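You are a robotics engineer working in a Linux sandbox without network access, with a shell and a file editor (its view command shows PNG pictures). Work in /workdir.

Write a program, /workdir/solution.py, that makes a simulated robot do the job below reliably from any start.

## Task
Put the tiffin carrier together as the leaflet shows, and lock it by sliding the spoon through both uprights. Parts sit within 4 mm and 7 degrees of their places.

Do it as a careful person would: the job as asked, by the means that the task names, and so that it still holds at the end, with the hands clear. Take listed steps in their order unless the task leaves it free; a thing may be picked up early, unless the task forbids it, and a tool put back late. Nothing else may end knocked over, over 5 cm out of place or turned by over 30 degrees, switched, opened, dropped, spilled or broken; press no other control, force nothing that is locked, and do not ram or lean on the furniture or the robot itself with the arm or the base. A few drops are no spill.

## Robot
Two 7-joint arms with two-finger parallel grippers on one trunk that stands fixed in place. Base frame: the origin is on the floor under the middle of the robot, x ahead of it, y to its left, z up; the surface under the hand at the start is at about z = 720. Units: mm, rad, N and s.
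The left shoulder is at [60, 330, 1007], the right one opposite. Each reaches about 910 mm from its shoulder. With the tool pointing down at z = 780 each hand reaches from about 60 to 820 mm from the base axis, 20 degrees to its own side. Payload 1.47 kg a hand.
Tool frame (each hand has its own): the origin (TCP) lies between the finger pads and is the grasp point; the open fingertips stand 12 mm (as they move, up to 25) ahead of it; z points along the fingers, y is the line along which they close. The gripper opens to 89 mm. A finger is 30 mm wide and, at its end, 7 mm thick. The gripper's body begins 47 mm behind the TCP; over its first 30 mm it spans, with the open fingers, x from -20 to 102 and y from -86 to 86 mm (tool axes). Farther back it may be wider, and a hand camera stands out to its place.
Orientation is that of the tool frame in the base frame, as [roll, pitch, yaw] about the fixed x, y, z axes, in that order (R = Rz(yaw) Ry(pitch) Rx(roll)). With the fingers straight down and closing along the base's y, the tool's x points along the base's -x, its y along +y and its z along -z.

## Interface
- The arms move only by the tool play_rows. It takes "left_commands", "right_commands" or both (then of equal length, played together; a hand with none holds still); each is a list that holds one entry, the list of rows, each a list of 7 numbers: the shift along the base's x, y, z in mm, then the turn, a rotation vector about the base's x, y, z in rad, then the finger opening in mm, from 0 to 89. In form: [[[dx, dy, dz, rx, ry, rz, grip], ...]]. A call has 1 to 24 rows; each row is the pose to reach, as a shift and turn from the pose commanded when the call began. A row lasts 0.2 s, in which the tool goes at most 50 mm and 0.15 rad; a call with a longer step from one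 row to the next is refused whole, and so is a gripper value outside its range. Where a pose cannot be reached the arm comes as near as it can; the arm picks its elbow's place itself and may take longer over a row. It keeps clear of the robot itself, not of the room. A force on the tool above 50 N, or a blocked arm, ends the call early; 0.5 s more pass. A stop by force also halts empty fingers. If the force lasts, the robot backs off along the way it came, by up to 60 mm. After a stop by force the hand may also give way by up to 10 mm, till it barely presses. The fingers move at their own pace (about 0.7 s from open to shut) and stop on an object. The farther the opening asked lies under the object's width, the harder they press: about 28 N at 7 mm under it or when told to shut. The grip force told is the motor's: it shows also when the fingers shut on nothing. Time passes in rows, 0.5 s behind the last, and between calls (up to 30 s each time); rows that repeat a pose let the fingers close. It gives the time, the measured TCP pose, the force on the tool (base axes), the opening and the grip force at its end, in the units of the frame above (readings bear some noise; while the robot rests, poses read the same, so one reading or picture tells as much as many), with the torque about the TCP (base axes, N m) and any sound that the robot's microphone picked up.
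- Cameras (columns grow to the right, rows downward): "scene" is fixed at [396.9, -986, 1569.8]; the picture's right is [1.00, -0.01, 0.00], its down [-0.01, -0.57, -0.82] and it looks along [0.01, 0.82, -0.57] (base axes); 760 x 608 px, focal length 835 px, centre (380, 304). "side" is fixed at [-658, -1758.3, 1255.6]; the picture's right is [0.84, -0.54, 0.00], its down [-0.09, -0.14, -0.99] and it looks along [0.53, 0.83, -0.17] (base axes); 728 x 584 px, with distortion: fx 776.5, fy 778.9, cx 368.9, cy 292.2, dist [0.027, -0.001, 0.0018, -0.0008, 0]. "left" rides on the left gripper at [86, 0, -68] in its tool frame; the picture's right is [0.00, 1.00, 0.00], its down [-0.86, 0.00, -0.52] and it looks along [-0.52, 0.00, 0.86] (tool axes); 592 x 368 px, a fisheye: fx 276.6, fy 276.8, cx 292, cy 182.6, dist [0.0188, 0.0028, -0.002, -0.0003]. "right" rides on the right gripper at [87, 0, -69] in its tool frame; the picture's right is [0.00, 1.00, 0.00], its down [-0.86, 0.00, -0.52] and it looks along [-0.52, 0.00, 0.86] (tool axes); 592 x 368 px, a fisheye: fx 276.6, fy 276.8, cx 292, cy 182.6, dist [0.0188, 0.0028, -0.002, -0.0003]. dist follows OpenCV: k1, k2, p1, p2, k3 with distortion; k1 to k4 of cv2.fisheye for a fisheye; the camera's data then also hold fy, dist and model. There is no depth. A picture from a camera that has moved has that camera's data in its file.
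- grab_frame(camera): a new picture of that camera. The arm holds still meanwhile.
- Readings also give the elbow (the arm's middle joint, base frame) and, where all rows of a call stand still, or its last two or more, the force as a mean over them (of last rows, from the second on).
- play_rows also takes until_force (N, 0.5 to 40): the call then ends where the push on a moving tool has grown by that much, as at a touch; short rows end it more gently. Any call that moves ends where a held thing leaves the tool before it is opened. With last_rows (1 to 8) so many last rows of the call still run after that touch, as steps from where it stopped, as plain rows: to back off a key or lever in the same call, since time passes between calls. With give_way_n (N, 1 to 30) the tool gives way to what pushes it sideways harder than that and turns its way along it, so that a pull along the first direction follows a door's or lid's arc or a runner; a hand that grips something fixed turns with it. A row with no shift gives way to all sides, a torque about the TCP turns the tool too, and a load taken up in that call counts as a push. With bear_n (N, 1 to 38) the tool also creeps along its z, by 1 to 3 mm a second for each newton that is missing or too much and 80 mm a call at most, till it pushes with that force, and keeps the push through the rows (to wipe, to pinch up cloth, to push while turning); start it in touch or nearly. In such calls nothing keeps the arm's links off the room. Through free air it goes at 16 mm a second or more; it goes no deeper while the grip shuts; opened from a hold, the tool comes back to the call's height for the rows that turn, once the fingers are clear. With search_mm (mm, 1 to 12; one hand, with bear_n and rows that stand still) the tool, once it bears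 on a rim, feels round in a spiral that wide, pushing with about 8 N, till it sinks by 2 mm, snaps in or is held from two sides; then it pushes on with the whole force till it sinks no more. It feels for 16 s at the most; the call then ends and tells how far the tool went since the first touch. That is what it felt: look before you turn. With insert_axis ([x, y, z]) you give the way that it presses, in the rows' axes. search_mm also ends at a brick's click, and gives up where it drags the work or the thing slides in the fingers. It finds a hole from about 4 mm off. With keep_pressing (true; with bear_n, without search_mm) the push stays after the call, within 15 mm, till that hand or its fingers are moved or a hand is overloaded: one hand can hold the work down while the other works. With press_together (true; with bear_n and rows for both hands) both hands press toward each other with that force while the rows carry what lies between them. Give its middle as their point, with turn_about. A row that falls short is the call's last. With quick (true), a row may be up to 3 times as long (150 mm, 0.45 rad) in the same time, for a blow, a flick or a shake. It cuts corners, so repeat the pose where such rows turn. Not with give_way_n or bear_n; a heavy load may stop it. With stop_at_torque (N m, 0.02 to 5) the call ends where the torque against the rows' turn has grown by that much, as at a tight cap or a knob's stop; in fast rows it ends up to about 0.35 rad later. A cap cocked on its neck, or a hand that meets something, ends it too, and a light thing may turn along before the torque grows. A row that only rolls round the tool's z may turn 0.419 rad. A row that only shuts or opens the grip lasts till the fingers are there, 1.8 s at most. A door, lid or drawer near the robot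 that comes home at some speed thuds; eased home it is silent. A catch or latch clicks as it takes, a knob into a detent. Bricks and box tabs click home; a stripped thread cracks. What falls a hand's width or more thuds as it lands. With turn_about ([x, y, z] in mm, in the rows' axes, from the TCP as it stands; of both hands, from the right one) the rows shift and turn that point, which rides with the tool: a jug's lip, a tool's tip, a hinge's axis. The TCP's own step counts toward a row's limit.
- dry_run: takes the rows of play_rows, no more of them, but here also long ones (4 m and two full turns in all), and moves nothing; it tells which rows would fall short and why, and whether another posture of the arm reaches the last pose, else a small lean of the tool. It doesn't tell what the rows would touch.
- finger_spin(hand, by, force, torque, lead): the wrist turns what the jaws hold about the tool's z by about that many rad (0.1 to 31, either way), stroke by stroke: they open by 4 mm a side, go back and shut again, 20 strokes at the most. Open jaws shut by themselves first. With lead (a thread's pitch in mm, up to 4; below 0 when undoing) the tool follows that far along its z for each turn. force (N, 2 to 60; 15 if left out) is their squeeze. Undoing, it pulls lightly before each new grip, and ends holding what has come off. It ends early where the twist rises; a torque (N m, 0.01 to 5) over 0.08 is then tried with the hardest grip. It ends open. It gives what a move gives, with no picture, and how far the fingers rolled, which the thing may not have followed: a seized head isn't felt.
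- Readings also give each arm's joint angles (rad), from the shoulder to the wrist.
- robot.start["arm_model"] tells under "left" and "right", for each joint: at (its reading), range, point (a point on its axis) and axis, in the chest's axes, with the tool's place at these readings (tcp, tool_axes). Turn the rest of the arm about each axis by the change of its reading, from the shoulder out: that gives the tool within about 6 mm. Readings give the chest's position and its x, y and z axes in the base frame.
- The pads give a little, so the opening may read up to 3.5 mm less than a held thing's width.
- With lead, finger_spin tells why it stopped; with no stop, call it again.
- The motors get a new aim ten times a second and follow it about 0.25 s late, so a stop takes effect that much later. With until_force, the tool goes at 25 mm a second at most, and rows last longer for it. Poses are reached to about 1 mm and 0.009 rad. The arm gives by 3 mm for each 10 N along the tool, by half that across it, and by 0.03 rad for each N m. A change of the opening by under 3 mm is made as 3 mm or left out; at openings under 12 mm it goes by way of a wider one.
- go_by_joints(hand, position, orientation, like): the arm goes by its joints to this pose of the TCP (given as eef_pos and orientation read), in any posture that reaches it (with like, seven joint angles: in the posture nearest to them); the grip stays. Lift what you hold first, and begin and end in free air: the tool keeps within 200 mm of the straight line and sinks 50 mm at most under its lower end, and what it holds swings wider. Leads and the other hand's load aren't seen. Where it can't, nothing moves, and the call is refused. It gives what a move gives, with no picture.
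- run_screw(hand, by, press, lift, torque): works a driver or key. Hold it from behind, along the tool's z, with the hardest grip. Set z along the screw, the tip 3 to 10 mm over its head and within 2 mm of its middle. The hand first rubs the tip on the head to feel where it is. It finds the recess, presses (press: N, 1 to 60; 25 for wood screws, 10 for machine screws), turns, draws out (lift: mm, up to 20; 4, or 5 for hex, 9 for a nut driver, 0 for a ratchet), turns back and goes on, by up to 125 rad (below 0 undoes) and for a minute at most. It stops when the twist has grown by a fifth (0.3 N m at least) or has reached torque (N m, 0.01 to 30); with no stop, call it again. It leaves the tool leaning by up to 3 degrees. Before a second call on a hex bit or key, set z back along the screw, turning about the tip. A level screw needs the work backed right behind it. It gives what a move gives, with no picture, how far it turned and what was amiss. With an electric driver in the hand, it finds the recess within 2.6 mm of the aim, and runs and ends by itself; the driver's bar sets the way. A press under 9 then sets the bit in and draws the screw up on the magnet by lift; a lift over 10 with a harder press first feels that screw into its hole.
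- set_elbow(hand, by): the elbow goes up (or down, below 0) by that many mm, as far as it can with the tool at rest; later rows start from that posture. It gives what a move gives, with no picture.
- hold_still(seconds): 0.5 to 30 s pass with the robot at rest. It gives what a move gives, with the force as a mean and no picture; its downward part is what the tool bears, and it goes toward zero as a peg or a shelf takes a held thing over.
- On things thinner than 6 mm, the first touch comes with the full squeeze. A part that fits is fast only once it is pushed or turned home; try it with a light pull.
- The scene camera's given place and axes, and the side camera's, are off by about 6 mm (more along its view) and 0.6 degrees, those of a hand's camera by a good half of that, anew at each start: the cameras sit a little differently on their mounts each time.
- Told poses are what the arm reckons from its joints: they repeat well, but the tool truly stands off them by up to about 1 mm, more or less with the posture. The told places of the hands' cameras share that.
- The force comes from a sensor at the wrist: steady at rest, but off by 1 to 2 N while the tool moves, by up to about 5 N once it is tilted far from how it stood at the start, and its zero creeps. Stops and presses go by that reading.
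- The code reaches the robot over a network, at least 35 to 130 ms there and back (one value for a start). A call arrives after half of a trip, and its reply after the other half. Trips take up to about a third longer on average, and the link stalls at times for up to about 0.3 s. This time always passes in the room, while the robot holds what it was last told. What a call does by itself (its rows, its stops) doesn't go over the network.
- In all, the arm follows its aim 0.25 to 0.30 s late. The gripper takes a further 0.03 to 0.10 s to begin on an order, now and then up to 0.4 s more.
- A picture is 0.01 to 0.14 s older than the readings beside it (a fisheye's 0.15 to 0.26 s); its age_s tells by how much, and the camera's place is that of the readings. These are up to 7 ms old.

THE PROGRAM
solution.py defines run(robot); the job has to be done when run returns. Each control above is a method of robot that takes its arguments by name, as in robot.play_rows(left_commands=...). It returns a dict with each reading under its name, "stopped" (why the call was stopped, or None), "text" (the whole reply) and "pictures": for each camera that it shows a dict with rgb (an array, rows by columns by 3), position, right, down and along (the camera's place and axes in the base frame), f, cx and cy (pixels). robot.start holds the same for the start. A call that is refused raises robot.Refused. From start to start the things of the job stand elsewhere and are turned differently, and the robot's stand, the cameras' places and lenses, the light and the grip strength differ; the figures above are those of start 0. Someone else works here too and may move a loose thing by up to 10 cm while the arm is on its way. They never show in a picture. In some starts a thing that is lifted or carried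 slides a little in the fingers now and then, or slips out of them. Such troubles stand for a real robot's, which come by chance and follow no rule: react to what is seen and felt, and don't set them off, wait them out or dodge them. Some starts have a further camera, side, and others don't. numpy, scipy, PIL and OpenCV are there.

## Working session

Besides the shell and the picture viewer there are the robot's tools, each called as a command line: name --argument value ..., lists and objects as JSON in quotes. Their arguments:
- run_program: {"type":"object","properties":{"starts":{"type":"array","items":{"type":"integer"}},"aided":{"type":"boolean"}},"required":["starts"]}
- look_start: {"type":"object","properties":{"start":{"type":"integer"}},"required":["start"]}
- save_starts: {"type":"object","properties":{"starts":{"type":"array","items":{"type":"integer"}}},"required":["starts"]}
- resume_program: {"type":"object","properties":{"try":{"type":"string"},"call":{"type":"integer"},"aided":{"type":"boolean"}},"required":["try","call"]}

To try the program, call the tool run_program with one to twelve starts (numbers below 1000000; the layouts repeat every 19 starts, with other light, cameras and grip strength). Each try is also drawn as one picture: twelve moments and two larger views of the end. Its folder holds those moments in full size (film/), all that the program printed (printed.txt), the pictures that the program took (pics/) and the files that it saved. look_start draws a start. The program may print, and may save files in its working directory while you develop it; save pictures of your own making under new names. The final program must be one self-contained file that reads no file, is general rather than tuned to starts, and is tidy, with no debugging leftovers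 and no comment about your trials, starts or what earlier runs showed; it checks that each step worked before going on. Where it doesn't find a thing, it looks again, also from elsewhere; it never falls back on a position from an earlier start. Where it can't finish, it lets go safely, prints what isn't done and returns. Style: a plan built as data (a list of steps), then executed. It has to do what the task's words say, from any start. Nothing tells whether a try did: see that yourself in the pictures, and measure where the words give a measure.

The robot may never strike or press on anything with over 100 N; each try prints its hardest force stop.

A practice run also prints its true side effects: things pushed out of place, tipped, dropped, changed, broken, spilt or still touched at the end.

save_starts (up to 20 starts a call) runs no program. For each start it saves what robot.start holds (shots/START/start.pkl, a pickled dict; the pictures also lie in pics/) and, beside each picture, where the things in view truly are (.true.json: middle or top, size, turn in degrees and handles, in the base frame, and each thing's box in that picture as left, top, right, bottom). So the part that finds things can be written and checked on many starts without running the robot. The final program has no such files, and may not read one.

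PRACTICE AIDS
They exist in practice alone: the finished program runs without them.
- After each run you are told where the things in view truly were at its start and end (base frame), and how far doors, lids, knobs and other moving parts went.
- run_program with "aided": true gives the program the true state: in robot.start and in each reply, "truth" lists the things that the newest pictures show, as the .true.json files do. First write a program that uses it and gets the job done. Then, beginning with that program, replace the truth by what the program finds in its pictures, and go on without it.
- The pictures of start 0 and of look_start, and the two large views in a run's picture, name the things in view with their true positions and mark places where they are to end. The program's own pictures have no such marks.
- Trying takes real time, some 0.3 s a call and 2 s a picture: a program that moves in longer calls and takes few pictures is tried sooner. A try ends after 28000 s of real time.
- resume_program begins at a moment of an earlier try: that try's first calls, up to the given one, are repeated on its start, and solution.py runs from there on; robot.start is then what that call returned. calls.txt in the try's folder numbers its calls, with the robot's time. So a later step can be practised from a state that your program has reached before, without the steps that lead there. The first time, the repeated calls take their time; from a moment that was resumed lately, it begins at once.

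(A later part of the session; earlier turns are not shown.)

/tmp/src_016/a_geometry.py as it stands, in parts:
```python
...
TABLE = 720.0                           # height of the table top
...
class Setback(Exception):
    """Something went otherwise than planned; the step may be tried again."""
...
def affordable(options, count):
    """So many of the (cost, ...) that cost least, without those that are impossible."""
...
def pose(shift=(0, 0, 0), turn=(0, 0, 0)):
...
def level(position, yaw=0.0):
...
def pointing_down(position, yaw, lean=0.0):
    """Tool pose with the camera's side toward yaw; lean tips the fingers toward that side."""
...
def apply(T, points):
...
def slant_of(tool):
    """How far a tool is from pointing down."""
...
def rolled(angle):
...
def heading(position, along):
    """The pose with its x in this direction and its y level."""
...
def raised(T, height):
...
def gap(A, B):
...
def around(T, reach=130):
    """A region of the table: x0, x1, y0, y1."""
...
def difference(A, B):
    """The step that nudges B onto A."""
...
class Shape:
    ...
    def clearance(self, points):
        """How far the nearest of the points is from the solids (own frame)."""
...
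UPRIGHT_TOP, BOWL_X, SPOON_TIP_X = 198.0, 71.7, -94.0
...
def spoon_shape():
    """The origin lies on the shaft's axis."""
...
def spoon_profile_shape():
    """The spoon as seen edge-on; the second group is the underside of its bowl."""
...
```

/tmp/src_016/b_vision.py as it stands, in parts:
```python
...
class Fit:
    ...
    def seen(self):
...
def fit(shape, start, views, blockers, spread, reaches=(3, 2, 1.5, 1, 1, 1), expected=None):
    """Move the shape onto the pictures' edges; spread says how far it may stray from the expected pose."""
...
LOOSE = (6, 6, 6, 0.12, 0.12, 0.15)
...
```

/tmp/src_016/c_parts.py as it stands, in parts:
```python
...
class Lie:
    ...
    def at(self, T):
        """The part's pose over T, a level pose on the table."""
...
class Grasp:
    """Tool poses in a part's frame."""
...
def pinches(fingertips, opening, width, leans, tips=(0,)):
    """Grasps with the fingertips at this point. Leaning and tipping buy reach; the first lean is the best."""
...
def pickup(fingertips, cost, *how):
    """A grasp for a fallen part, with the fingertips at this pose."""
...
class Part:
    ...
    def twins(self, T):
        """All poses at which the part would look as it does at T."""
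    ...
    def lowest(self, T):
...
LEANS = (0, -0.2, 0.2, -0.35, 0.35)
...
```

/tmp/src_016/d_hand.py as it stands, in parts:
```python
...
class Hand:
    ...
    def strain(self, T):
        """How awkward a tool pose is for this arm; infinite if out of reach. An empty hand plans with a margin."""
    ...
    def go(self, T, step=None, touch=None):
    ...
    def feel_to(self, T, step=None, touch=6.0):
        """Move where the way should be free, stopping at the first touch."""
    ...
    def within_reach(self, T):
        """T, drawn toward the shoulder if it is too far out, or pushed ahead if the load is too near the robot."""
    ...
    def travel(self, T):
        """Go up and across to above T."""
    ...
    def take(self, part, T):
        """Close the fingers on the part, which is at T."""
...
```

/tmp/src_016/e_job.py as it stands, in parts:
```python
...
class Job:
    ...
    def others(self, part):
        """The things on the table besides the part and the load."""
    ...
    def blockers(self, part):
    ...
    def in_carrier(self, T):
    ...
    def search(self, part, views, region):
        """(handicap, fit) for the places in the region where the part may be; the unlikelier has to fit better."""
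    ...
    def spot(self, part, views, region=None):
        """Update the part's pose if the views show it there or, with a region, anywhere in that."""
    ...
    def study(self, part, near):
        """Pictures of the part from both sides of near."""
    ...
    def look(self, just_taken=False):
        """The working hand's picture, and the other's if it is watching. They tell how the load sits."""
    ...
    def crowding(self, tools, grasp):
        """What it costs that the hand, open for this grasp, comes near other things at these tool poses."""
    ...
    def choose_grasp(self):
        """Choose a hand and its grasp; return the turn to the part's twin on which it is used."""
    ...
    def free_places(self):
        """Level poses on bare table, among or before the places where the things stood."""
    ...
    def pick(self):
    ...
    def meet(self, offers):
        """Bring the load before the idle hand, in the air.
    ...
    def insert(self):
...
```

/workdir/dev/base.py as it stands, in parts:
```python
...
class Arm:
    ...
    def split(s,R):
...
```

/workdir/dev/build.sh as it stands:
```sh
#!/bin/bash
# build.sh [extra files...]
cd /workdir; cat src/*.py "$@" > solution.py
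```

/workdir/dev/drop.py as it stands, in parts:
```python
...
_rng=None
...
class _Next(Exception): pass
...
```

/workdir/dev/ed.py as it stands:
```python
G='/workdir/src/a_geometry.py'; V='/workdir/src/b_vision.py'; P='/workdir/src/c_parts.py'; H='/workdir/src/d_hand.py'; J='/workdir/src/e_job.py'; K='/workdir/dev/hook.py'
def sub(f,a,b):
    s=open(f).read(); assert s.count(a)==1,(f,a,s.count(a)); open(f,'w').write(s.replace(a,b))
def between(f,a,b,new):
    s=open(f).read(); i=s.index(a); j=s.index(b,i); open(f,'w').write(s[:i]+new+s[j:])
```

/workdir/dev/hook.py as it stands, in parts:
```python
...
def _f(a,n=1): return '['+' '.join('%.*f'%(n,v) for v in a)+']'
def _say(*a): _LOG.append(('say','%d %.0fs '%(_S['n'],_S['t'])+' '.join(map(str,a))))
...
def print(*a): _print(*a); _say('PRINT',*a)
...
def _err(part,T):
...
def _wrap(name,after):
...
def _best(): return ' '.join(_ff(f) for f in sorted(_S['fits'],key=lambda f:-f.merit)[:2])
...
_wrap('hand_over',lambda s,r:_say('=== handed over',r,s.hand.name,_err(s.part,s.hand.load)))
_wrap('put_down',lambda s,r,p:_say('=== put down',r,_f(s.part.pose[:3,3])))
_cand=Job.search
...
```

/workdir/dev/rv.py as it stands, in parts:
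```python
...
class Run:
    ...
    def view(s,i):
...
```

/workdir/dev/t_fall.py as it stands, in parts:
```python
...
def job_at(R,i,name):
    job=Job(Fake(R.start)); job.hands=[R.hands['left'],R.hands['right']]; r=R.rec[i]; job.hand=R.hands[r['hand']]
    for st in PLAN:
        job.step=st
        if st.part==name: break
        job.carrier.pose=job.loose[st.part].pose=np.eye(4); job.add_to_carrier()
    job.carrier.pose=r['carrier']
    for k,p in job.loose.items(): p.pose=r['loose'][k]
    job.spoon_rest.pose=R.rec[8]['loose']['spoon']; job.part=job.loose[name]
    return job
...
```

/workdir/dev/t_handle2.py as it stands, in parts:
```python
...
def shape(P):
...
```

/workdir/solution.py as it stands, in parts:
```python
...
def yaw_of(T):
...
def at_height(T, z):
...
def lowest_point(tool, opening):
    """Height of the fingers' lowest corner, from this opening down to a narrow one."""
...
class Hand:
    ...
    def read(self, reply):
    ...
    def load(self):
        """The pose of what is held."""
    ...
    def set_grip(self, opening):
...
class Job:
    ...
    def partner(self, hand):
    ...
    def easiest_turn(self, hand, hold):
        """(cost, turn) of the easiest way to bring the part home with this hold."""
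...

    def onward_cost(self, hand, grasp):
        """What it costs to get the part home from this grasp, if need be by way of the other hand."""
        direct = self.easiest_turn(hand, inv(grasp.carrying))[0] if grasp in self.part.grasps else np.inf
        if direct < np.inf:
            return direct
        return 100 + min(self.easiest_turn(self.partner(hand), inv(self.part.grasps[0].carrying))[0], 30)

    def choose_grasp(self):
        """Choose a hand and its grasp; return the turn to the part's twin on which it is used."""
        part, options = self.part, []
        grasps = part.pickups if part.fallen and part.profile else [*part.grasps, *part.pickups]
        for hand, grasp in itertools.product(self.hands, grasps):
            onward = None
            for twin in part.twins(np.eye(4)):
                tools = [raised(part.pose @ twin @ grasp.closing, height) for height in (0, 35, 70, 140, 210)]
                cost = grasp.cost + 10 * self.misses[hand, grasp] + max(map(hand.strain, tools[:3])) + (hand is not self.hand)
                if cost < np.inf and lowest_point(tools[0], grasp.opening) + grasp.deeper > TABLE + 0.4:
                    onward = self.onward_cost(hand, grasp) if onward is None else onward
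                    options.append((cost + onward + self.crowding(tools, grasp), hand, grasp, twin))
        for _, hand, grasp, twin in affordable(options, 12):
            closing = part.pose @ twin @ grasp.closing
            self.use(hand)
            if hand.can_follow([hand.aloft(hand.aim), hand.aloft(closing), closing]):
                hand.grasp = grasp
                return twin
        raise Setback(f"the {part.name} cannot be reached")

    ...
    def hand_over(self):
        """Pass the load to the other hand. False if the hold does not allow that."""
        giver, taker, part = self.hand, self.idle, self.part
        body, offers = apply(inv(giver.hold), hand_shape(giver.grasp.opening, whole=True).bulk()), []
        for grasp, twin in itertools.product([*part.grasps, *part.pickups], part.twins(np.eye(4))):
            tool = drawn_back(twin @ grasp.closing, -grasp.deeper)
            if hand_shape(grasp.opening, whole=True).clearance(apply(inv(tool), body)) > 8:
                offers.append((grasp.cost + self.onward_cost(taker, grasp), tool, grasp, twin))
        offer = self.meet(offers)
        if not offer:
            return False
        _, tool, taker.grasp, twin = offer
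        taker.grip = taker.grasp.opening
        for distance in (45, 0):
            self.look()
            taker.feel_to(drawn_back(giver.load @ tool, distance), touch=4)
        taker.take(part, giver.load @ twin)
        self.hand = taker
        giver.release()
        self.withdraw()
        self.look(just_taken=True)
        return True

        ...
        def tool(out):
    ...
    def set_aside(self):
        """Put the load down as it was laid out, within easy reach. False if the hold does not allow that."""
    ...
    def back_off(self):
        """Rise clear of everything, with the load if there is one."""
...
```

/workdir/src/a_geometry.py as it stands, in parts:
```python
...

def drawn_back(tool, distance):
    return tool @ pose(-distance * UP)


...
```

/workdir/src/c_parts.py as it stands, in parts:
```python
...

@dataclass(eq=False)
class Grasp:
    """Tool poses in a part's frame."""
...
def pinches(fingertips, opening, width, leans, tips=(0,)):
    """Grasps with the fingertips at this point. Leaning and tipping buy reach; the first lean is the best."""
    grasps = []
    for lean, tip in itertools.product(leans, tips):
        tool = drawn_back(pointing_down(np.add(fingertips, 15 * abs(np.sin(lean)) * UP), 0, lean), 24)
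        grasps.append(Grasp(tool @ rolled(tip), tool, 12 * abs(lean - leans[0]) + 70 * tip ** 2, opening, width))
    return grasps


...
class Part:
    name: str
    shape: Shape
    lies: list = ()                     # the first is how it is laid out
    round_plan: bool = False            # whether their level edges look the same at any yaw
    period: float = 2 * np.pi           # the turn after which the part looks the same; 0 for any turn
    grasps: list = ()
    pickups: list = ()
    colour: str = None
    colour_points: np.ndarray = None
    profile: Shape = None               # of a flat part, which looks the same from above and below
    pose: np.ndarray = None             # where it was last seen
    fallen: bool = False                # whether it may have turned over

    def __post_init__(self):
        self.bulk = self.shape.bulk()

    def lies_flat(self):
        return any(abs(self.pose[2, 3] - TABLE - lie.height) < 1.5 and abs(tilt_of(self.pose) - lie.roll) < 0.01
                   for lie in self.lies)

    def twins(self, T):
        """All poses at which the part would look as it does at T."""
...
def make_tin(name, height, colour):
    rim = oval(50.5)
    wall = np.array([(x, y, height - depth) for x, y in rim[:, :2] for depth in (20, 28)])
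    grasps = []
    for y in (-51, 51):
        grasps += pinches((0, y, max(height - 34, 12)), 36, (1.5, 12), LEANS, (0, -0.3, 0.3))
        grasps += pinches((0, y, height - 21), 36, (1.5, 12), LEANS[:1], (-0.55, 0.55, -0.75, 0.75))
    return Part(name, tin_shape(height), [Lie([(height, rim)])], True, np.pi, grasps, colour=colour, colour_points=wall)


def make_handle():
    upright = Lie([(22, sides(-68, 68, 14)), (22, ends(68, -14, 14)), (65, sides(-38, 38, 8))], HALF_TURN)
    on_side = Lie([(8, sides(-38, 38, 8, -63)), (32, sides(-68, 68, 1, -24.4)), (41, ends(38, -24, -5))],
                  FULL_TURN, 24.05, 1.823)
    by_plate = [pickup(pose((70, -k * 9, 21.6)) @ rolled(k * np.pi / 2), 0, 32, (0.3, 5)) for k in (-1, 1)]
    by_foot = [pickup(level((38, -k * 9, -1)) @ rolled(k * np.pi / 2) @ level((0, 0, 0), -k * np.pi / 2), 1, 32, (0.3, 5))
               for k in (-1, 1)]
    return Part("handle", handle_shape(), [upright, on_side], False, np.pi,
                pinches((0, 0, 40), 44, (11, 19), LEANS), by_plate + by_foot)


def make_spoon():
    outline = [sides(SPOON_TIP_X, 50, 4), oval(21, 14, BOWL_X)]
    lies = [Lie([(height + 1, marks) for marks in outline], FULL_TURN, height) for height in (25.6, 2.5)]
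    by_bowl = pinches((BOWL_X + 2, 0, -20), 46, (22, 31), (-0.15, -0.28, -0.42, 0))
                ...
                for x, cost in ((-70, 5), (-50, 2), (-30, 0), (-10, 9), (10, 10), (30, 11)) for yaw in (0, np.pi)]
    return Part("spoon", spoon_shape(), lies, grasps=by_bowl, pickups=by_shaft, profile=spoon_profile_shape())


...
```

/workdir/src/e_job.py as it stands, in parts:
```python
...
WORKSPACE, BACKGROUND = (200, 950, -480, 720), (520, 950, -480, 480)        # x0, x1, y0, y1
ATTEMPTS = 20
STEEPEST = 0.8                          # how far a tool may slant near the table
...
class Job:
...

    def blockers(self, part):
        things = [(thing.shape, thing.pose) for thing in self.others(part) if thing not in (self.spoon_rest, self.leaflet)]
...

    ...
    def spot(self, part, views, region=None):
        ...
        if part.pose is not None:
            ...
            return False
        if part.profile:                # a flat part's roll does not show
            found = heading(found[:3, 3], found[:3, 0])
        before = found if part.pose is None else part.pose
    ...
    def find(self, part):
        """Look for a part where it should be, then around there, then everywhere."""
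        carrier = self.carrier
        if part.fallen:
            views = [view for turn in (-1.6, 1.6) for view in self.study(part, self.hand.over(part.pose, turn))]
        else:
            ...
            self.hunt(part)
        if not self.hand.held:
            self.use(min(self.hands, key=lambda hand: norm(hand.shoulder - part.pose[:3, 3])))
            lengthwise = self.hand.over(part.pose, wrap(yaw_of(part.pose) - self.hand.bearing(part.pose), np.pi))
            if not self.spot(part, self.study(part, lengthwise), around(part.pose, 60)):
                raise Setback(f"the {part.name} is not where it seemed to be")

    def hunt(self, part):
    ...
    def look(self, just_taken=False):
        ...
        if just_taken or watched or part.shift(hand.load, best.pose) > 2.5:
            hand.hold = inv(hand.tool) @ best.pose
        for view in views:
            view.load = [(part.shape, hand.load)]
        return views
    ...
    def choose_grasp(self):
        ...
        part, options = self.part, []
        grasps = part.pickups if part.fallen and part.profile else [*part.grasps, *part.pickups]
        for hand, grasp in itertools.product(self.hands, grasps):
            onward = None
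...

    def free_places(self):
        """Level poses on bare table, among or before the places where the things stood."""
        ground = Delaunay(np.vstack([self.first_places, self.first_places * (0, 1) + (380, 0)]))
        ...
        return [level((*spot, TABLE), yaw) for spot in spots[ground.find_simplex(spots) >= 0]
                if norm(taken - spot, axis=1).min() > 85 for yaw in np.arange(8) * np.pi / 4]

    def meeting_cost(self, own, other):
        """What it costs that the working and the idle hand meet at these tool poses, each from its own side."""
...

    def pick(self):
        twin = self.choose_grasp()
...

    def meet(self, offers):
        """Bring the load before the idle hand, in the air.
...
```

```bash
cd /workdir && cat > dev/t_side.py <<'E'
import sys,re; sys.path.insert(0,'/workdir/dev')
from t_fall import *
for d in sorted(glob.glob('/workdir/runs/01[346]_*')):
    L=[l for l in open(d+'/log.txt') if re.search(r'spot spoon \[\d+, \d+(, \d+, \d+)?\] True.* 7(19|2\d)\.\d\] ',l)]
    if not L: continue
    R=Run(d); seen={}
    for l in L:
        ids=eval(re.search(r'spoon (\[[\d, ]+\])',l).group(1)); m=re.search(r'\[([-\d. ]+)\] ([-\d.]+) err.*/(\d+)',l)
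        if not m: continue
        p=np.array(m.group(1).split(),float); key=(len(ids),int(p[0]/8),int(p[1]/8)); seen[key]=seen.get(key,0)+1
        if seen[key]>1: continue
        job=job_at(R,ids[0],'spoon'); views=[R.view(i) for i in ids]; s=job.part
        out=[]
        for z in (721,724):
            f=fit(s.shape,level((*p[:2],z),np.radians(float(m.group(2)))),views,job.blockers(s),(3,3,6,.05,.05,.05),(2,1.5,1,1,1,1))
            out.append('%.2f rim %.1f tip %.1f'%(f.merit,*(apply(f.pose,np.array([[BOWL_X,0,0],[-80,0,0]]))[:,2]-720)))
        print(d[-12:],ids,'true tilt',m.group(3),out,flush=True)
E
python dev/t_side.py | sort -k7,7 | awk '{print}' | sort -t'[' -k1,1 -s
```

```text
016_start116 [159, 160] true tilt 1 ['0.66 rim 3.8 tip 2.9', '0.66 rim 4.0 tip 3.1']
016_start116 [108, 109] true tilt 1 ['0.70 rim 4.7 tip 4.1', '0.70 rim 4.9 tip 4.1']
016_start116 [130, 131] true tilt 1 ['0.75 rim 3.8 tip 4.7', '0.74 rim 3.9 tip 4.8']
016_start116 [139, 140] true tilt 1 ['0.75 rim 5.5 tip 3.7', '0.76 rim 5.7 tip 3.9']
016_start116 [77, 78] true tilt 1 ['0.75 rim 6.1 tip 1.7', '0.75 rim 6.3 tip 1.7']
016_start116 [104, 105, 106, 107] true tilt 1 ['0.72 rim 5.0 tip 2.7', '0.72 rim 5.1 tip 2.7']
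016_start116 [126, 127, 128, 129] true tilt 1 ['0.74 rim 4.1 tip 0.7', '0.74 rim 4.2 tip 0.7']
016_start116 [135, 136, 137, 138] true tilt 1 ['0.71 rim 5.1 tip 0.8', '0.71 rim 5.1 tip 1.0']
016_start116 [155, 156, 157, 158] true tilt 1 ['0.66 rim 4.1 tip 0.8', '0.66 rim 4.2 tip 0.9']
016_start116 [73, 74, 75, 76] true tilt 1 ['0.69 rim 3.0 tip 2.9', '0.69 rim 3.1 tip 3.0']
s/013_start0 [71, 72] true tilt 1 ['0.66 rim 4.9 tip 4.3', '0.66 rim 5.1 tip 4.3']
s/013_start0 [60, 61] true tilt 1 ['0.72 rim 2.2 tip 1.0', '0.72 rim 2.3 tip 1.0']
s/013_start0 [56, 57, 58, 59] true tilt 1 ['0.65 rim 3.4 tip 2.3', '0.65 rim 3.5 tip 2.4']
s/013_start0 [67, 68, 69, 70] true tilt 1 ['0.66 rim 6.2 tip 3.8', '0.66 rim 6.3 tip 3.8']
s/013_start1 [49, 50] true tilt 1 ['0.70 rim 4.0 tip 5.5', '0.70 rim 4.1 tip 5.6']
s/013_start1 [38, 39] true tilt 1 ['0.74 rim 2.2 tip 1.7', '0.74 rim 2.5 tip 1.7']
s/013_start1 [34, 35, 36, 37] true tilt 1 ['0.67 rim 4.5 tip 2.4', '0.68 rim 5.1 tip 2.4']
s/013_start1 [45, 46, 47, 48] true tilt 1 ['0.72 rim 4.0 tip 1.3', '0.72 rim 4.2 tip 1.3']
s/013_start2 [32, 33] true tilt 1 ['0.69 rim 4.7 tip 0.5', '0.70 rim 5.2 tip 0.6']
s/013_start2 [43, 44] true tilt 1 ['0.74 rim 3.7 tip 2.2', '0.74 rim 3.7 tip 2.2']
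s/013_start2 [28, 29, 30, 31] true tilt 1 ['0.70 rim 6.9 tip 3.0', '0.70 rim 7.7 tip 3.0']
s/013_start2 [39, 40, 41, 42] true tilt 1 ['0.70 rim 6.7 tip 2.9', '0.70 rim 6.7 tip 2.9']
s/013_start3 [46, 47] true tilt 180 ['0.78 rim 0.0 tip 1.7', '0.78 rim 0.1 tip 1.8']
s/013_start3 [42, 43, 44, 45] true tilt 180 ['0.83 rim -1.2 tip 0.8', '0.83 rim -1.2 tip 0.8']
s/013_start3 [59, 60, 61, 62] true tilt 1 ['0.73 rim 2.9 tip 2.5', '0.73 rim 2.9 tip 2.5']
s/013_start4 [43, 44] true tilt 1 ['0.70 rim 5.6 tip 3.1', '0.70 rim 5.7 tip 3.3']
s/013_start4 [32, 33] true tilt 1 ['0.75 rim 4.5 tip 1.8', '0.75 rim 4.5 tip 1.9']
s/013_start4 [28, 29, 30, 31] true tilt 1 ['0.62 rim 7.2 tip 4.3', '0.62 rim 7.3 tip 4.3']
s/013_start4 [39, 40, 41, 42] true tilt 1 ['0.64 rim 5.8 tip 5.1', '0.64 rim 6.5 tip 5.5']
s/013_start6 [56, 57] true tilt 180 ['0.69 rim 1.5 tip 9.2', '0.69 rim 1.6 tip 11.3']
s/013_start6 [72, 73] true tilt 180 ['0.69 rim 1.6 tip 8.2', '0.69 rim 1.4 tip 10.3']
s/013_start6 [32, 33] true tilt 1 ['0.70 rim 8.4 tip 7.1', '0.71 rim 9.0 tip 6.9']
s/013_start6 [43, 44] true tilt 1 ['0.79 rim 6.0 tip 1.5', '0.79 rim 6.2 tip 1.5']
s/013_start6 [137, 138] true tilt 180 ['0.85 rim 1.9 tip 3.5', '0.85 rim 1.9 tip 3.5']
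s/013_start6 [133, 134, 135, 136] true tilt 180 ['0.85 rim -0.9 tip 1.2', '0.85 rim -0.9 tip 1.2']
s/013_start6 [28, 29, 30, 31] true tilt 1 ['0.70 rim 2.2 tip 0.4', '0.69 rim 3.1 tip 0.8']
s/013_start6 [39, 40, 41, 42] true tilt 1 ['0.65 rim 5.8 tip 3.3', '0.65 rim 6.0 tip 3.3']
s/013_start6 [52, 53, 54, 55] true tilt 180 ['0.77 rim -2.4 tip 2.6', '0.77 rim -2.4 tip 2.5']
s/013_start6 [68, 69, 70, 71] true tilt 180 ['0.73 rim -1.7 tip 3.2', '0.72 rim -1.7 tip 4.1']
s/013_start6 [84, 85, 86, 87] true tilt 180 ['0.69 rim -1.8 tip 3.5', '0.69 rim -1.7 tip 3.9']
```

```bash
cd /workdir && cat > dev/t_slips.py <<'E'
import glob,re,numpy as np
for d in sorted(glob.glob('/workdir/runs/01[46]_*')):
    out=[];cur=None
    for l in open(d+'/log.txt'):
        t=int(l.split()[1][:-1])
        if '=== grasp' in l: cur=dict(n=l.split()[4],t0=None,z=None,ev=[],phase='L'); out.append(cur); continue
        if not cur: continue
        m=re.search(r'TRUE .* in tool \[([-\d. ]+)\].* w ([\d.]+)',l)
        if ' hold [' in l and cur['t0'] is None: cur['t0']=t
        if ' check [' in l: cur['phase']='T'
        if 'let go' in l: cur['end']=1
        if 'left the fingers' in l: cur['ev'].append('OUT%s@%d'%(cur['phase'],t-(cur['t0'] or t))); cur['end']=1
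        if m and 'end' not in cur:
            v=np.array(m.group(1).split(),float)
            if cur['z'] is not None and cur['t0'] is not None and 1.8<v[2]-cur['z']<30 and abs(v[0]-cur['x'])<15: cur['ev'].append('%.0f%s@%d'%(v[2]-cur['z'],cur['phase'],t-cur['t0']))
            cur['z']=v[2];cur['x']=v[0]
    print(d[-8:],' '.join(c['n'][:4]+':'+(','.join(c['ev']) or '-') for c in out if c['t0'] is not None))
E
python dev/t_slips.py
```

```text
start100 deep:- medi:- shal:- lid:- hand:- spoo:2T@86
start101 deep:- medi:-
start102 deep:- medi:- shal:7L@12,6L@16 lid:2L@8,2T@35 hand:OUTL@3 hand:2L@9 spoo:- spoo:-
start103 deep:- medi:- shal:- lid:- hand:- spoo:23L@40,5T@204
start104 deep:- medi:OUTL@3 medi:6L@15,7T@38 shal:- lid:- hand:- spoo:-
start105 deep:- medi:5L@3,OUTL@5 medi:3L@3 shal:3L@13 lid:- hand:2L@24 spoo:-
start106 deep:- medi:5L@18 shal:OUTL@7 shal:- lid:- hand:- spoo:-
start107 deep:- medi:- shal:- lid:- hand:- spoo:-
start108 deep:- medi:3L@7,3L@10,3L@16 shal:OUTL@9 shal:4L@9 lid:- hand:- spoo:-
start109 deep:- medi:- shal:- lid:- hand:- spoo:-
start110 deep:- medi:- shal:- lid:- hand:- spoo:-
start111 deep:3L@16 medi:OUTL@3 medi:5L@9,6L@13 shal:- lid:2L@8,2T@27 hand:OUTL@2 hand:4L@7,2L@50,6L@60 spoo:4L@7
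start101 deep:- medi:- shal:- lid:- hand:- spoo:2L@34,2T@92
start103 deep:- medi:- shal:- lid:- hand:- spoo:19L@43,2T@94
start112 deep:- medi:4L@4,4L@7 shal:- shal:- lid:- hand:- spoo:-
start113 deep:- medi:- shal:3T@37 lid:3L@8 hand:- spoo:2T@87
start114 deep:- medi:- shal:- lid:- hand:- spoo:-
start115 deep:- medi:- shal:- lid:- hand:- spoo:-
start116 deep:- medi:- shal:OUTL@7 shal:- lid:- hand:- spoo:OUTL@3 spoo:OUTL@3 spoo:7L@9,12L@35,23L@56,5T@117,OUTT@117 spoo:3L@6,2L@36,OUTL@43 spoo:OUTL@33 spoo:OUTL@3 spoo:OUTL@3 spoo:OUTL@25
start117 deep:3L@11 medi:4L@8 shal:OUTL@3 shal:- lid:- hand:- spoo:3L@27 spoo:-
start118 deep:5L@12 medi:OUTL@4 medi:- shal:OUTL@7 shal:7L@8,4L@20 lid:2T@31 hand:- spoo:-
start119 deep:3L@7 medi:- shal:- lid:- hand:- spoo:4L@4
start120 deep:OUTL@6 deep:- medi:- shal:OUTL@2 shal:OUTL@3
start121 deep:- medi:6T@41 shal:- lid:- hand:- spoo:5L@10,4L@16,4L@37
```

```bash
cd /workdir && cat > dev/t_land.py <<'E'
# share of landing poses of a fallen part for which no pickup is possible
import sys; sys.path.insert(0,'/workdir/dev')
from t_fall import *
name=sys.argv[1]; rng=np.random.default_rng(1); tot=Counter()
for d in sys.argv[2:]:
    R=Run(d); job=job_at(R,8,name); p=job.part; job.carrier.pose=R.rec[8]['carrier']
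    t=[t for r in R.rec for t in r['truth'] or [] if t['name']=='leaflet']
    if t: job.leaflet.pose=level((*t[0]['centre'][:2],720),np.radians(t[0]['yaw']))@level((0,-96,0))
    for h in job.hands: h.held=None
    home=R.rec[8]['loose'][name]; c=Counter()
    while sum(c.values())<25:
        u=rng.choice([0,0,0.5,1]); xy=home[:2,3]*(1-u)+job.carrier.pose[:2,3]*u+rng.normal(0,90,2)
        p.pose=p.lies[1].at(level((*xy,720),rng.uniform(0,6.3)))
        if xy[0]<260 or min(t.shape.clearance(apply(inv(t.pose),apply(p.pose,p.bulk))) for t in job.others(p))<1: continue
        if t and apply(inv(job.leaflet.pose)@p.pose,p.bulk)[:,1].max()>0 and abs(apply(inv(job.leaflet.pose),p.pose[:3,3])[0])<230: continue
        best=np.inf
        for h,g,tw in itertools.product(job.hands,p.pickups,p.twins(np.eye(4))):
            tools=[raised(p.pose@tw@g.closing,z) for z in (0,35,70,140,210)]
            if max(map(h.strain,tools[:3]))<np.inf: best=min(best,job.crowding(tools,g))
            if best<8: break
        near=min(job.others(p),key=lambda t:t.shape.clearance(apply(inv(t.pose),apply(p.pose,p.bulk)))).name
        c['ok' if best<12 else ('tight ' if best<np.inf else 'none ')+near]+=1
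    tot+=c
print(name,tot)
E
(python dev/t_land.py spoon 016_start1{03,12,13,14,15,16,17,18,19,20,21} > /tmp/a.txt 2>&1 &) ; sleep 3; python dev/t_land.py handle 016_start1{03,12,13,14,15,16,17,18,19,20,21}; sleep 20; cat /tmp/a.txt
```

```text
Traceback (most recent call last):
  File "/workdir/dev/t_land.py", line 12, in <module>
    u=rng.choice([0,0,0.5,1]); xy=home[:2,3]*(1-u)+job.carrier.pose[:2,3]*u+rng.normal(0,90,2)
                                  ~~~~^^^^^^
TypeError: 'NoneType' object is not subscriptable
```

```bash
cd /workdir && cat /tmp/a.txt; sed -i "s/home=R.rec\[8\]\['loose'\]\[name\]/home=p.pose/; s/job=job_at(R,8,name); p=job.part; job.carrier.pose=R.rec\[8\]\['carrier'\]/i=[k for k,r in enumerate(R.rec) if r['held']][0]; job=job_at(R,i,name); p=job.part; job.spoon_rest.pose=R.rec[i]['loose']['spoon']/" dev/t_land.py; sed -i "s/job.spoon_rest.pose=R.rec\[8\]\['loose'\]\['spoon'\]/job.spoon_rest.pose=[q for q in R.rec if q['held']][0]['loose']['spoon']/" dev/t_fall.py; (python dev/t_land.py spoon 016_start1{03,12,13,14,15,16,17,18,19,20,21} > /tmp/a.txt 2>&1 &) ; sleep 3; python dev/t_land.py handle 016_start1{03,12,13,14,15,16,17,18,19,20,21}; sleep 20; cat /tmp/a.txt; grep -c . runs/016_start1*/log.txt; grep -E "spot" runs/016_start1*/log.txt | grep False | head -20 | cut -c1-200
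```

```text
spoon Counter({'ok': 238, 'none carrier': 15, 'none spoon rest': 12, 'tight carrier': 5, 'tight spoon rest': 4, 'none leaflet': 1})
handle Counter({'ok': 267, 'none leaflet': 4, 'none carrier': 2, 'tight leaflet': 1, 'tight carrier': 1})
spoon Counter({'ok': 238, 'none carrier': 15, 'none spoon rest': 13, 'tight carrier': 5, 'tight spoon rest': 3, 'none leaflet': 1})
runs/016_start101/log.txt:233
runs/016_start103/log.txt:233
runs/016_start112/log.txt:250
runs/016_start113/log.txt:238
runs/016_start114/log.txt:229
runs/016_start115/log.txt:240
runs/016_start116/log.txt:429
runs/016_start117/log.txt:273
runs/016_start118/log.txt:264
runs/016_start119/log.txt:237
runs/016_start120/log.txt:213
runs/016_start121/log.txt:238
runs/016_start103/log.txt:68 186s spot carrier [18, 19] False  last 0.31[0.07 0.55]300 [282.2 150.8 720.0] 1.7 err [0.2 -0.2 0.0] yaw -0.3 tilt 0.0/0
runs/016_start103/log.txt:68 186s spot carrier [18, 19] False 1:0.36[0.23 0.43]309 0:0.31[0.07 0.55]300 last 0.31[0.07 0.55]300 [282.2 150.8 720.0] 1.7 err [0.2 -0.2 0.0] yaw -0.3 tilt 0.0/0
runs/016_start112/log.txt:55 152s spot carrier [15, 16] False  last 0.29[0.01 0.66]307 [352.1 105.2 720.0] 39.8 err [0.1 0.2 -0.0] yaw -0.2 tilt 0.0/0
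runs/016_start112/log.txt:55 152s spot carrier [15, 16] False 0:0.29[0.01 0.66]307 last 0.29[0.01 0.66]307 [352.1 105.2 720.0] 39.8 err [0.1 0.2 -0.0] yaw -0.2 tilt 0.0/0
runs/016_start115/log.txt:143 350s spot lid [40] False  last 0.06[0.04 0.02]111 [420.6 -48.9 720.0] 0.2 err [60.6 -76.9 0.0] yaw 0.0 tilt 0.0/0
runs/016_start115/log.txt:148 358s spot lid [41, 42] False  last 0.07[0.06 0.02]128 [420.6 -48.9 720.0] 0.2 err [60.6 -76.9 0.0] yaw 0.0 tilt 0.0/0
runs/016_start117/log.txt:64 181s spot medium tin [17] False 1:0.36[0.33 0.38]219 0:0.31[0.26 0.34]216 last 0.31[0.26 0.34]216 [480.5 -215.8 720.0] 57.7 err [-0.5 0.2 -0.0] yaw -0.3 tilt 0.0/0
runs/016_start119/log.txt:18 44s spot handle [0, 1, 2, 3, 4, 5] False 1:0.38[0.38 0.37]596 1:0.21[0.28 0.16]282 last 0.21[0.28 0.16]282
runs/016_start119/log.txt:18 44s spot handle [0, 1, 2, 3, 4, 5] False  last 
runs/016_start119/log.txt:74 218s spot carrier [21, 22] False  last 0.35[0.09 0.62]308 [348.3 123.6 720.0] 51.5 err [0.3 -0.4 0.0] yaw -0.5 tilt 0.0/0
runs/016_start119/log.txt:74 218s spot carrier [21, 22] False 0:0.35[0.09 0.62]308 last 0.35[0.09 0.62]308 [348.3 123.6 720.0] 51.5 err [0.3 -0.4 0.0] yaw -0.5 tilt 0.0/0
```

```bash
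cd /workdir; PYTHONPATH=dev:$PYTHONPATH python - <<'E'
from ed import *
sub(P,'''        grasps.append(Grasp(tool @ rolled(tip), tool, 12 * abs(lean - leans[0]) + 70 * tip ** 2, opening, width))
''','''        tipped = drawn_back(drawn_back(tool, -12) @ rolled(tip), 12)
        grasps.append(Grasp(tipped, tool, 12 * abs(lean - leans[0]) + 70 * tip ** 2, opening, width))
''')
sub(P,'height - 21','height - 24')
sub(P,'''@dataclass(eq=False)
class Part:''','''def presses(points, roll=0.0):
    """Ways to set the shut fingers on these points of a fallen part, which lies with this roll."""
    tips = [pose(point) @ rolled(-roll) @ pointing_down((0, 0, 0), yaw) @ rolled(tip) @ pose((0, -7 * np.sign(tip), 0))
            for point in points for yaw in np.arange(8) * np.pi / 4 for tip in (0, -0.6, 0.6)]
    return [pickup(T, 25 + 8 * slant_of(rolled(roll) @ T), 0, None, 8) for T in tips]


@dataclass(eq=False)
class Part:''')
sub(P,'''    pickups: list = ()
''','''    pickups: list = ()
    presses: list = ()
''')
sub(P,'''    fallen: bool = False                # whether it may have turned over
''','''    fallen: bool = False                # whether it may have turned over
    face_up: bool = False               # whether a flat part has been seen to lie right side up on the table
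''')
sub(P,'''                pinches((0, 0, 40), 44, (11, 19), LEANS), by_plate + by_foot)''','''                pinches((0, 0, 40), 44, (11, 19), LEANS), by_plate + by_foot, presses([(0, 7.5, 63.2)], on_side.roll))''')
sub(P,'''    return Part("spoon", spoon_shape(), lies, grasps=by_bowl, pickups=by_shaft, profile=spoon_profile_shape())''',
'''    return Part("spoon", spoon_shape(), lies, grasps=by_bowl, pickups=by_shaft,
                presses=presses([(x, 0, 1) for x in (BOWL_X, 0, -78)]), profile=spoon_profile_shape())''')

sub(J,'''    def blockers(self, part):''','''    def room(self, T):
        """How far the step's part is from the other things when it is at T."""
        return min(thing.shape.clearance(apply(inv(thing.pose) @ T, self.part.bulk)) for thing in self.others(self.part))

    def blockers(self, part):''')
sub(J,'''            if not self.spot(part, self.study(part, lengthwise), around(part.pose, 60)):
                raise Setback(f"the {part.name} is not where it seemed to be")
''','''            views += self.study(part, lengthwise)
            if not self.spot(part, views[-2:], around(part.pose, 60)):
                raise Setback(f"the {part.name} is not where it seemed to be")
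            part.face_up = bool(part.profile) and self.rests_on_bowl(part, views)

    def rests_on_bowl(self, part, views):
        """Whether the spoon lies free on the table with the rim of its bowl clearly above that."""
        found = fit(part.shape, part.pose, views, self.blockers(part), LOOSE)
        rim = apply(found.pose, np.array([BOWL_X, 0, 0]))[2] - TABLE
        return found.merit > 0.5 and 3 < rim < 10 and self.room(part.pose) > 3
''')
sub(J,'''        carrier = self.carrier
        if part.fallen:
            views =''','''        carrier, part.face_up = self.carrier, False
        if part.fallen:
            views =''')
sub(J,'''            hand.hold = inv(hand.tool) @ best.pose
''','''            hold = inv(hand.tool) @ best.pose
            hand.hold = unrolled(hold) @ rolled(np.pi * (hold[2, 2] < 0)) if part.profile else hold
''')
sub(J,"found = heading(found[:3, 3], found[:3, 0])","found = unrolled(found)")
sub(G,'''def drawn_back(''','''def unrolled(T):
    return heading(T[:3, 3], T[:3, 0])


def drawn_back(''')
sub(J,'''        grasps = part.pickups if part.fallen and part.profile else [*part.grasps, *part.pickups]
''','''        grasps = [*part.pickups, *(() if part.fallen and part.profile else part.grasps),
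                  *(part.presses if part.lowest(part.pose) < TABLE + 10 else ())]
''')
between(J,'    def pick(self):','    def meet(self','''    def reach_for(self):
        """Bring a hand to the part, ready to close on it or press it. Returns the pose of the twin that is meant."""
        twin = self.choose_grasp()
        hand, grasp, part, planned = self.hand, self.hand.grasp, self.part, self.part.pose

        def closing():
            return part.pose @ twin @ grasp.closing

        self.misses[hand, grasp] += 1
        hand.grip = grasp.opening
        hand.travel(closing())
        hand.feel_to(hand.within_reach(raised(closing(), 65)))
        if not self.spot(part, self.look(), around(part.pose)):
            raise Setback(f"the {part.name} is not where it was")
        if part.shift(planned, part.pose) > 18:
            self.misses.clear()
            raise Setback(f"the {part.name} has moved")
        hand.feel_to(raised(closing(), 50))
        hand.feel_to(raised(closing(), 2 + grasp.deeper / 3 if grasp.deeper else 0), touch=4)
        if not self.spot(part, self.look()) or gap(closing(), hand.tool) > 5 + grasp.deeper / 2:
            raise Setback(f"the {part.name} is not between the fingers")
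        if grasp.deeper:
            hand.go(raised(closing(), 3))
            if not hand.go(drawn_back(closing(), -grasp.deeper), step=1, touch=3):
                hand.go(drawn_back(hand.aim, -1))
        else:
            hand.go(closing())
        return part.pose @ twin

    def pick_up(self, T):
        hand, part = self.hand, self.part
        hand.take(part, T)
        self.misses.clear()
        part.fallen = bool(part.profile) and hand.grasp in part.pickups and not part.face_up
        if not self.in_carrier(hand.load):
            hand.go(raised(hand.aim, 25), step=10)
        self.look(just_taken=True)

    def drag(self):
        """Drag the part, on which the shut fingers are pressing, to a place with room to pick it up."""
        hand, part = self.hand, self.part
        shifts = [difference(T, part.pose)[:3] * (1, 1, 0) for T in self.free_places(1)]
        options = [(norm(shift) / 10 + hand.strain(pose(shift) @ hand.aim), shift) for shift in shifts if norm(shift) > 30]
        least = min(self.room(part.pose), 8) - 0.5
        for _, shift in affordable(options, 80):
            way = [pose(share * shift) for share in np.linspace(0.1, 1, 10)]
            rooms = [self.room(T @ part.pose) for T in way]
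            if min(rooms) > least and rooms[-1] > 8 and self.crowding([T @ hand.aim for T in way], hand.grasp) < np.inf:
                hand.go(way[-1] @ hand.aim, touch=10)
                part.pose, part.fallen = way[-1] @ part.pose, True
                break
        hand.go(raised(hand.aim, 35))

''')
sub(J,'''    def free_places(self):
        """Level poses on bare table, among''','''    def free_places(self, turns=8):
        """Level poses on bare table, among''')
sub(J,"for yaw in np.arange(8) * np.pi / 4]\n\n    def meeting","for yaw in np.arange(turns) * 2 * np.pi / turns]\n\n    def meeting")
sub(J,'''        if not self.hand.held:
            self.pick()
''','''        if not self.hand.held:
            found = self.reach_for()
            if self.hand.grasp in self.part.presses:
                return self.drag()
            self.pick_up(found)
''')
sub(J,'ATTEMPTS = 20','ATTEMPTS = 30')
sub(K,"_wrap('put_down'","_wrap('rests_on_bowl',lambda s,r,p,v:_say('=== face up',r,_best(),'rim %.1f'%(apply(_S['fits'][-1].pose,np.array([BOWL_X,0,0]))[2]-720),_err(p,p.pose)))\n_wrap('drag',lambda s,r:_say('=== dragged to',_f(s.part.pose[:3,3]),_err(s.part,s.part.pose)))\n_wrap('put_down'")
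E
cat > dev/t_side2.py <<'E'
import sys,re; sys.path.insert(0,'/workdir/dev')
from t_fall import *
for d in sorted(glob.glob('/workdir/runs/01[346]_*')):
    L=[l for l in open(d+'/log.txt') if re.search(r'spot spoon \[\d+, \d+(, \d+, \d+)?\] True.* 7(19|2\d)\.\d\] ',l)]
    if not L: continue
    R=Run(d); seen={}; prev=None
    for l in L:
        ids=eval(re.search(r'spoon (\[[\d, ]+\])',l).group(1)); m=re.search(r'\[([-\d. ]+)\] ([-\d.]+) err.*/(\d+)',l)
        if len(ids)==4: prev=ids; continue
        if not m or not prev or prev[-1]+1!=ids[0]: continue
        p=np.array(m.group(1).split(),float); key=(len(ids),int(p[0]/8),int(p[1]/8)); seen[key]=seen.get(key,0)+1
        if seen[key]>1: continue
        job=job_at(R,ids[0],'spoon'); views=[R.view(i) for i in prev+ids]; s=job.part
        s.pose=level(p,np.radians(float(m.group(2))))
        f=fit(s.shape,s.pose,views,job.blockers(s),LOOSE)
        print(d[-12:],ids,'true tilt',m.group(3),'%.2f rim %.1f tip %.1f'%(f.merit,*(apply(f.pose,np.array([[BOWL_X,0,0],[-80,0,0]]))[:,2]-720)),'room %.0f'%job.room(s.pose),job.rests_on_bowl(s,views),flush=True)
E
python dev/t_side2.py
```

```text
s/013_start0 [60, 61] true tilt 1 0.67 rim 3.9 tip 1.8 room 35 True
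s/013_start0 [71, 72] true tilt 1 0.67 rim 6.2 tip 4.0 room 36 True
s/013_start1 [38, 39] true tilt 1 0.68 rim 2.9 tip 2.1 room 185 False
s/013_start1 [49, 50] true tilt 1 0.71 rim 4.7 tip 2.0 room 241 True
s/013_start2 [32, 33] true tilt 1 0.68 rim 5.0 tip 1.3 room 222 True
s/013_start2 [43, 44] true tilt 1 0.71 rim 5.6 tip 2.7 room 159 True
s/013_start3 [46, 47] true tilt 180 0.74 rim -1.6 tip 0.7 room 204 False
s/013_start4 [32, 33] true tilt 1 0.66 rim 6.2 tip 3.0 room 140 True
s/013_start4 [43, 44] true tilt 1 0.67 rim 6.2 tip 4.6 room 102 True
s/013_start6 [32, 33] true tilt 1 0.66 rim 5.9 tip 3.8 room 233 True
s/013_start6 [43, 44] true tilt 1 0.69 rim 6.1 tip 2.5 room 26 True
s/013_start6 [56, 57] true tilt 180 0.74 rim -1.9 tip 1.8 room 1 False
s/013_start6 [72, 73] true tilt 180 0.70 rim -1.2 tip 8.0 room 0 False
s/013_start6 [137, 138] true tilt 180 0.84 rim -0.1 tip 2.0 room 85 False
016_start116 [77, 78] true tilt 1 0.71 rim 4.5 tip 2.3 room 1 False
016_start116 [108, 109] true tilt 1 0.72 rim 5.5 tip 3.3 room 32 True
016_start116 [130, 131] true tilt 1 0.73 rim 4.6 tip 3.5 room 0 False
016_start116 [139, 140] true tilt 1 0.73 rim 5.8 tip 2.6 room 60 True
016_start116 [159, 160] true tilt 1 0.65 rim 4.7 tip 2.0 room 161 True
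```

```bash
cd /workdir && PYTHONPATH=dev:$PYTHONPATH python - <<'E'
from ed import *
sub(J,'3 < rim < 10','2.5 < rim < 10')
between(J,'    def onward_cost(','        for _, hand, grasp, twin in affordable(options, 12)','''    def direct_cost(self, hand, grasp):
        """What it costs to bring the part home with this grasp."""
        return self.easiest_turn(hand, inv(grasp.carrying))[0] if grasp in self.part.grasps else np.inf

    def choose_grasp(self):
        """Choose a hand and its grasp; return the turn to the part's twin on which it is used."""
        part, options = self.part, []
        grasps = [*part.pickups, *(() if part.fallen and part.profile else part.grasps),
                  *(part.presses if part.lowest(part.pose) < TABLE + 10 else ())]
        detours = {hand: DETOUR + min(self.direct_cost(self.partner(hand), part.grasps[0]), 30) for hand in self.hands}
        for hand, grasp in itertools.product(self.hands, grasps):
            onward = None
            for twin in part.twins(np.eye(4)):
                tools = [raised(part.pose @ twin @ grasp.closing, height) for height in (0, 35, 70, 140, 210)]
                cost = grasp.cost + 10 * self.misses[hand, grasp] + max(map(hand.strain, tools[:3])) + (hand is not self.hand)
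                if cost < np.inf and lowest_point(tools[0], grasp.opening) + grasp.deeper > TABLE + 0.4:
                    onward = min(self.direct_cost(hand, grasp), detours[hand]) if onward is None else onward
                    options.append((cost + onward + self.crowding(tools, grasp), hand, grasp, twin))
''')
sub(J,'grasp.cost + self.onward_cost(taker, grasp)','grasp.cost + min(self.direct_cost(taker, grasp), DETOUR)')
sub(J,'ATTEMPTS = 30\n','ATTEMPTS = 30\nDETOUR = 100                            # the cost of a hold that has to be changed on the way\n')
E
grep -n onward_cost src/*.py dev/*.py
cat > dev/drop_near.py <<'E'

# the part is laid down close to the carrier (or the rest) instead of being dropped
_DROPS={'spoon':2,'handle':1}
def _near_insert(s):
    global _rng
    hand,part=s.hand,s.part
    if _rng is None: _rng=np.random.default_rng(int(abs(s.carrier.pose[0,3])*1000))
    if _DROPS.get(part.name,0)<=0:
        s.set_aside(); s.back_off(); raise _Next()
    _DROPS[part.name]-=1; _S['force']=True
    c=[T for T in s.free_places() if hand.strain(T@inv(hand.hold))<3 and T[0,3]>350 and s.room(T)>40]
    T=at_height(c[_rng.integers(len(c))]@inv(hand.hold),TABLE+290)
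    hand.travel(T)
    hand.go(at_height(hand.aim,TABLE+(75 if part.profile else 190))@pose(turn=(0.3*(not part.profile),0,0)))
    _say('!!!! DROP',part.name,_f(hand.tool[:3,3]))
    hand.held=None; hand.set_grip(60)
    part.pose,part.fallen=part.lies[0].at(level((*hand.load[:2,3],TABLE),yaw_of(hand.load))),True
    raise Setback('dropped on purpose')
Job.insert=_near_insert
_choose=Job.choose_grasp
def _choose2(s):
    p=s.part
    if _S.pop('force',0):
        keep=p.pickups,p.presses; p.pickups=()
        k=[g for g in p.presses if g.cost>57] if _rng.random()<0.75 else p.presses
        p.presses=[k[i] for i in _rng.permutation(len(k))[:6]]
        try: return _choose(s)
        finally: p.pickups,p.presses=keep
    return _choose(s)
Job.choose_grasp=_choose2
E
dev/build.sh dev/hook.py dev/drop.py dev/drop_near.py && python -c "import ast;ast.parse(open('solution.py').read())"; python dev/t_plan.py 2>&1 | tail -5
```

```text
Traceback (most recent call last):
  File "/workdir/dev/t_plan.py", line 12, in <module>
    t=tr[NAMES[p.name]]; p.pose=job.first_poses[p.name]=level((*t['centre'][:2],TABLE+p.lies_at[0]),np.radians(t['yaw']))
                                                                                      ^^^^^^^^^
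AttributeError: 'Part' object has no attribute 'lies_at'. Did you mean: 'lies_flat'?
```

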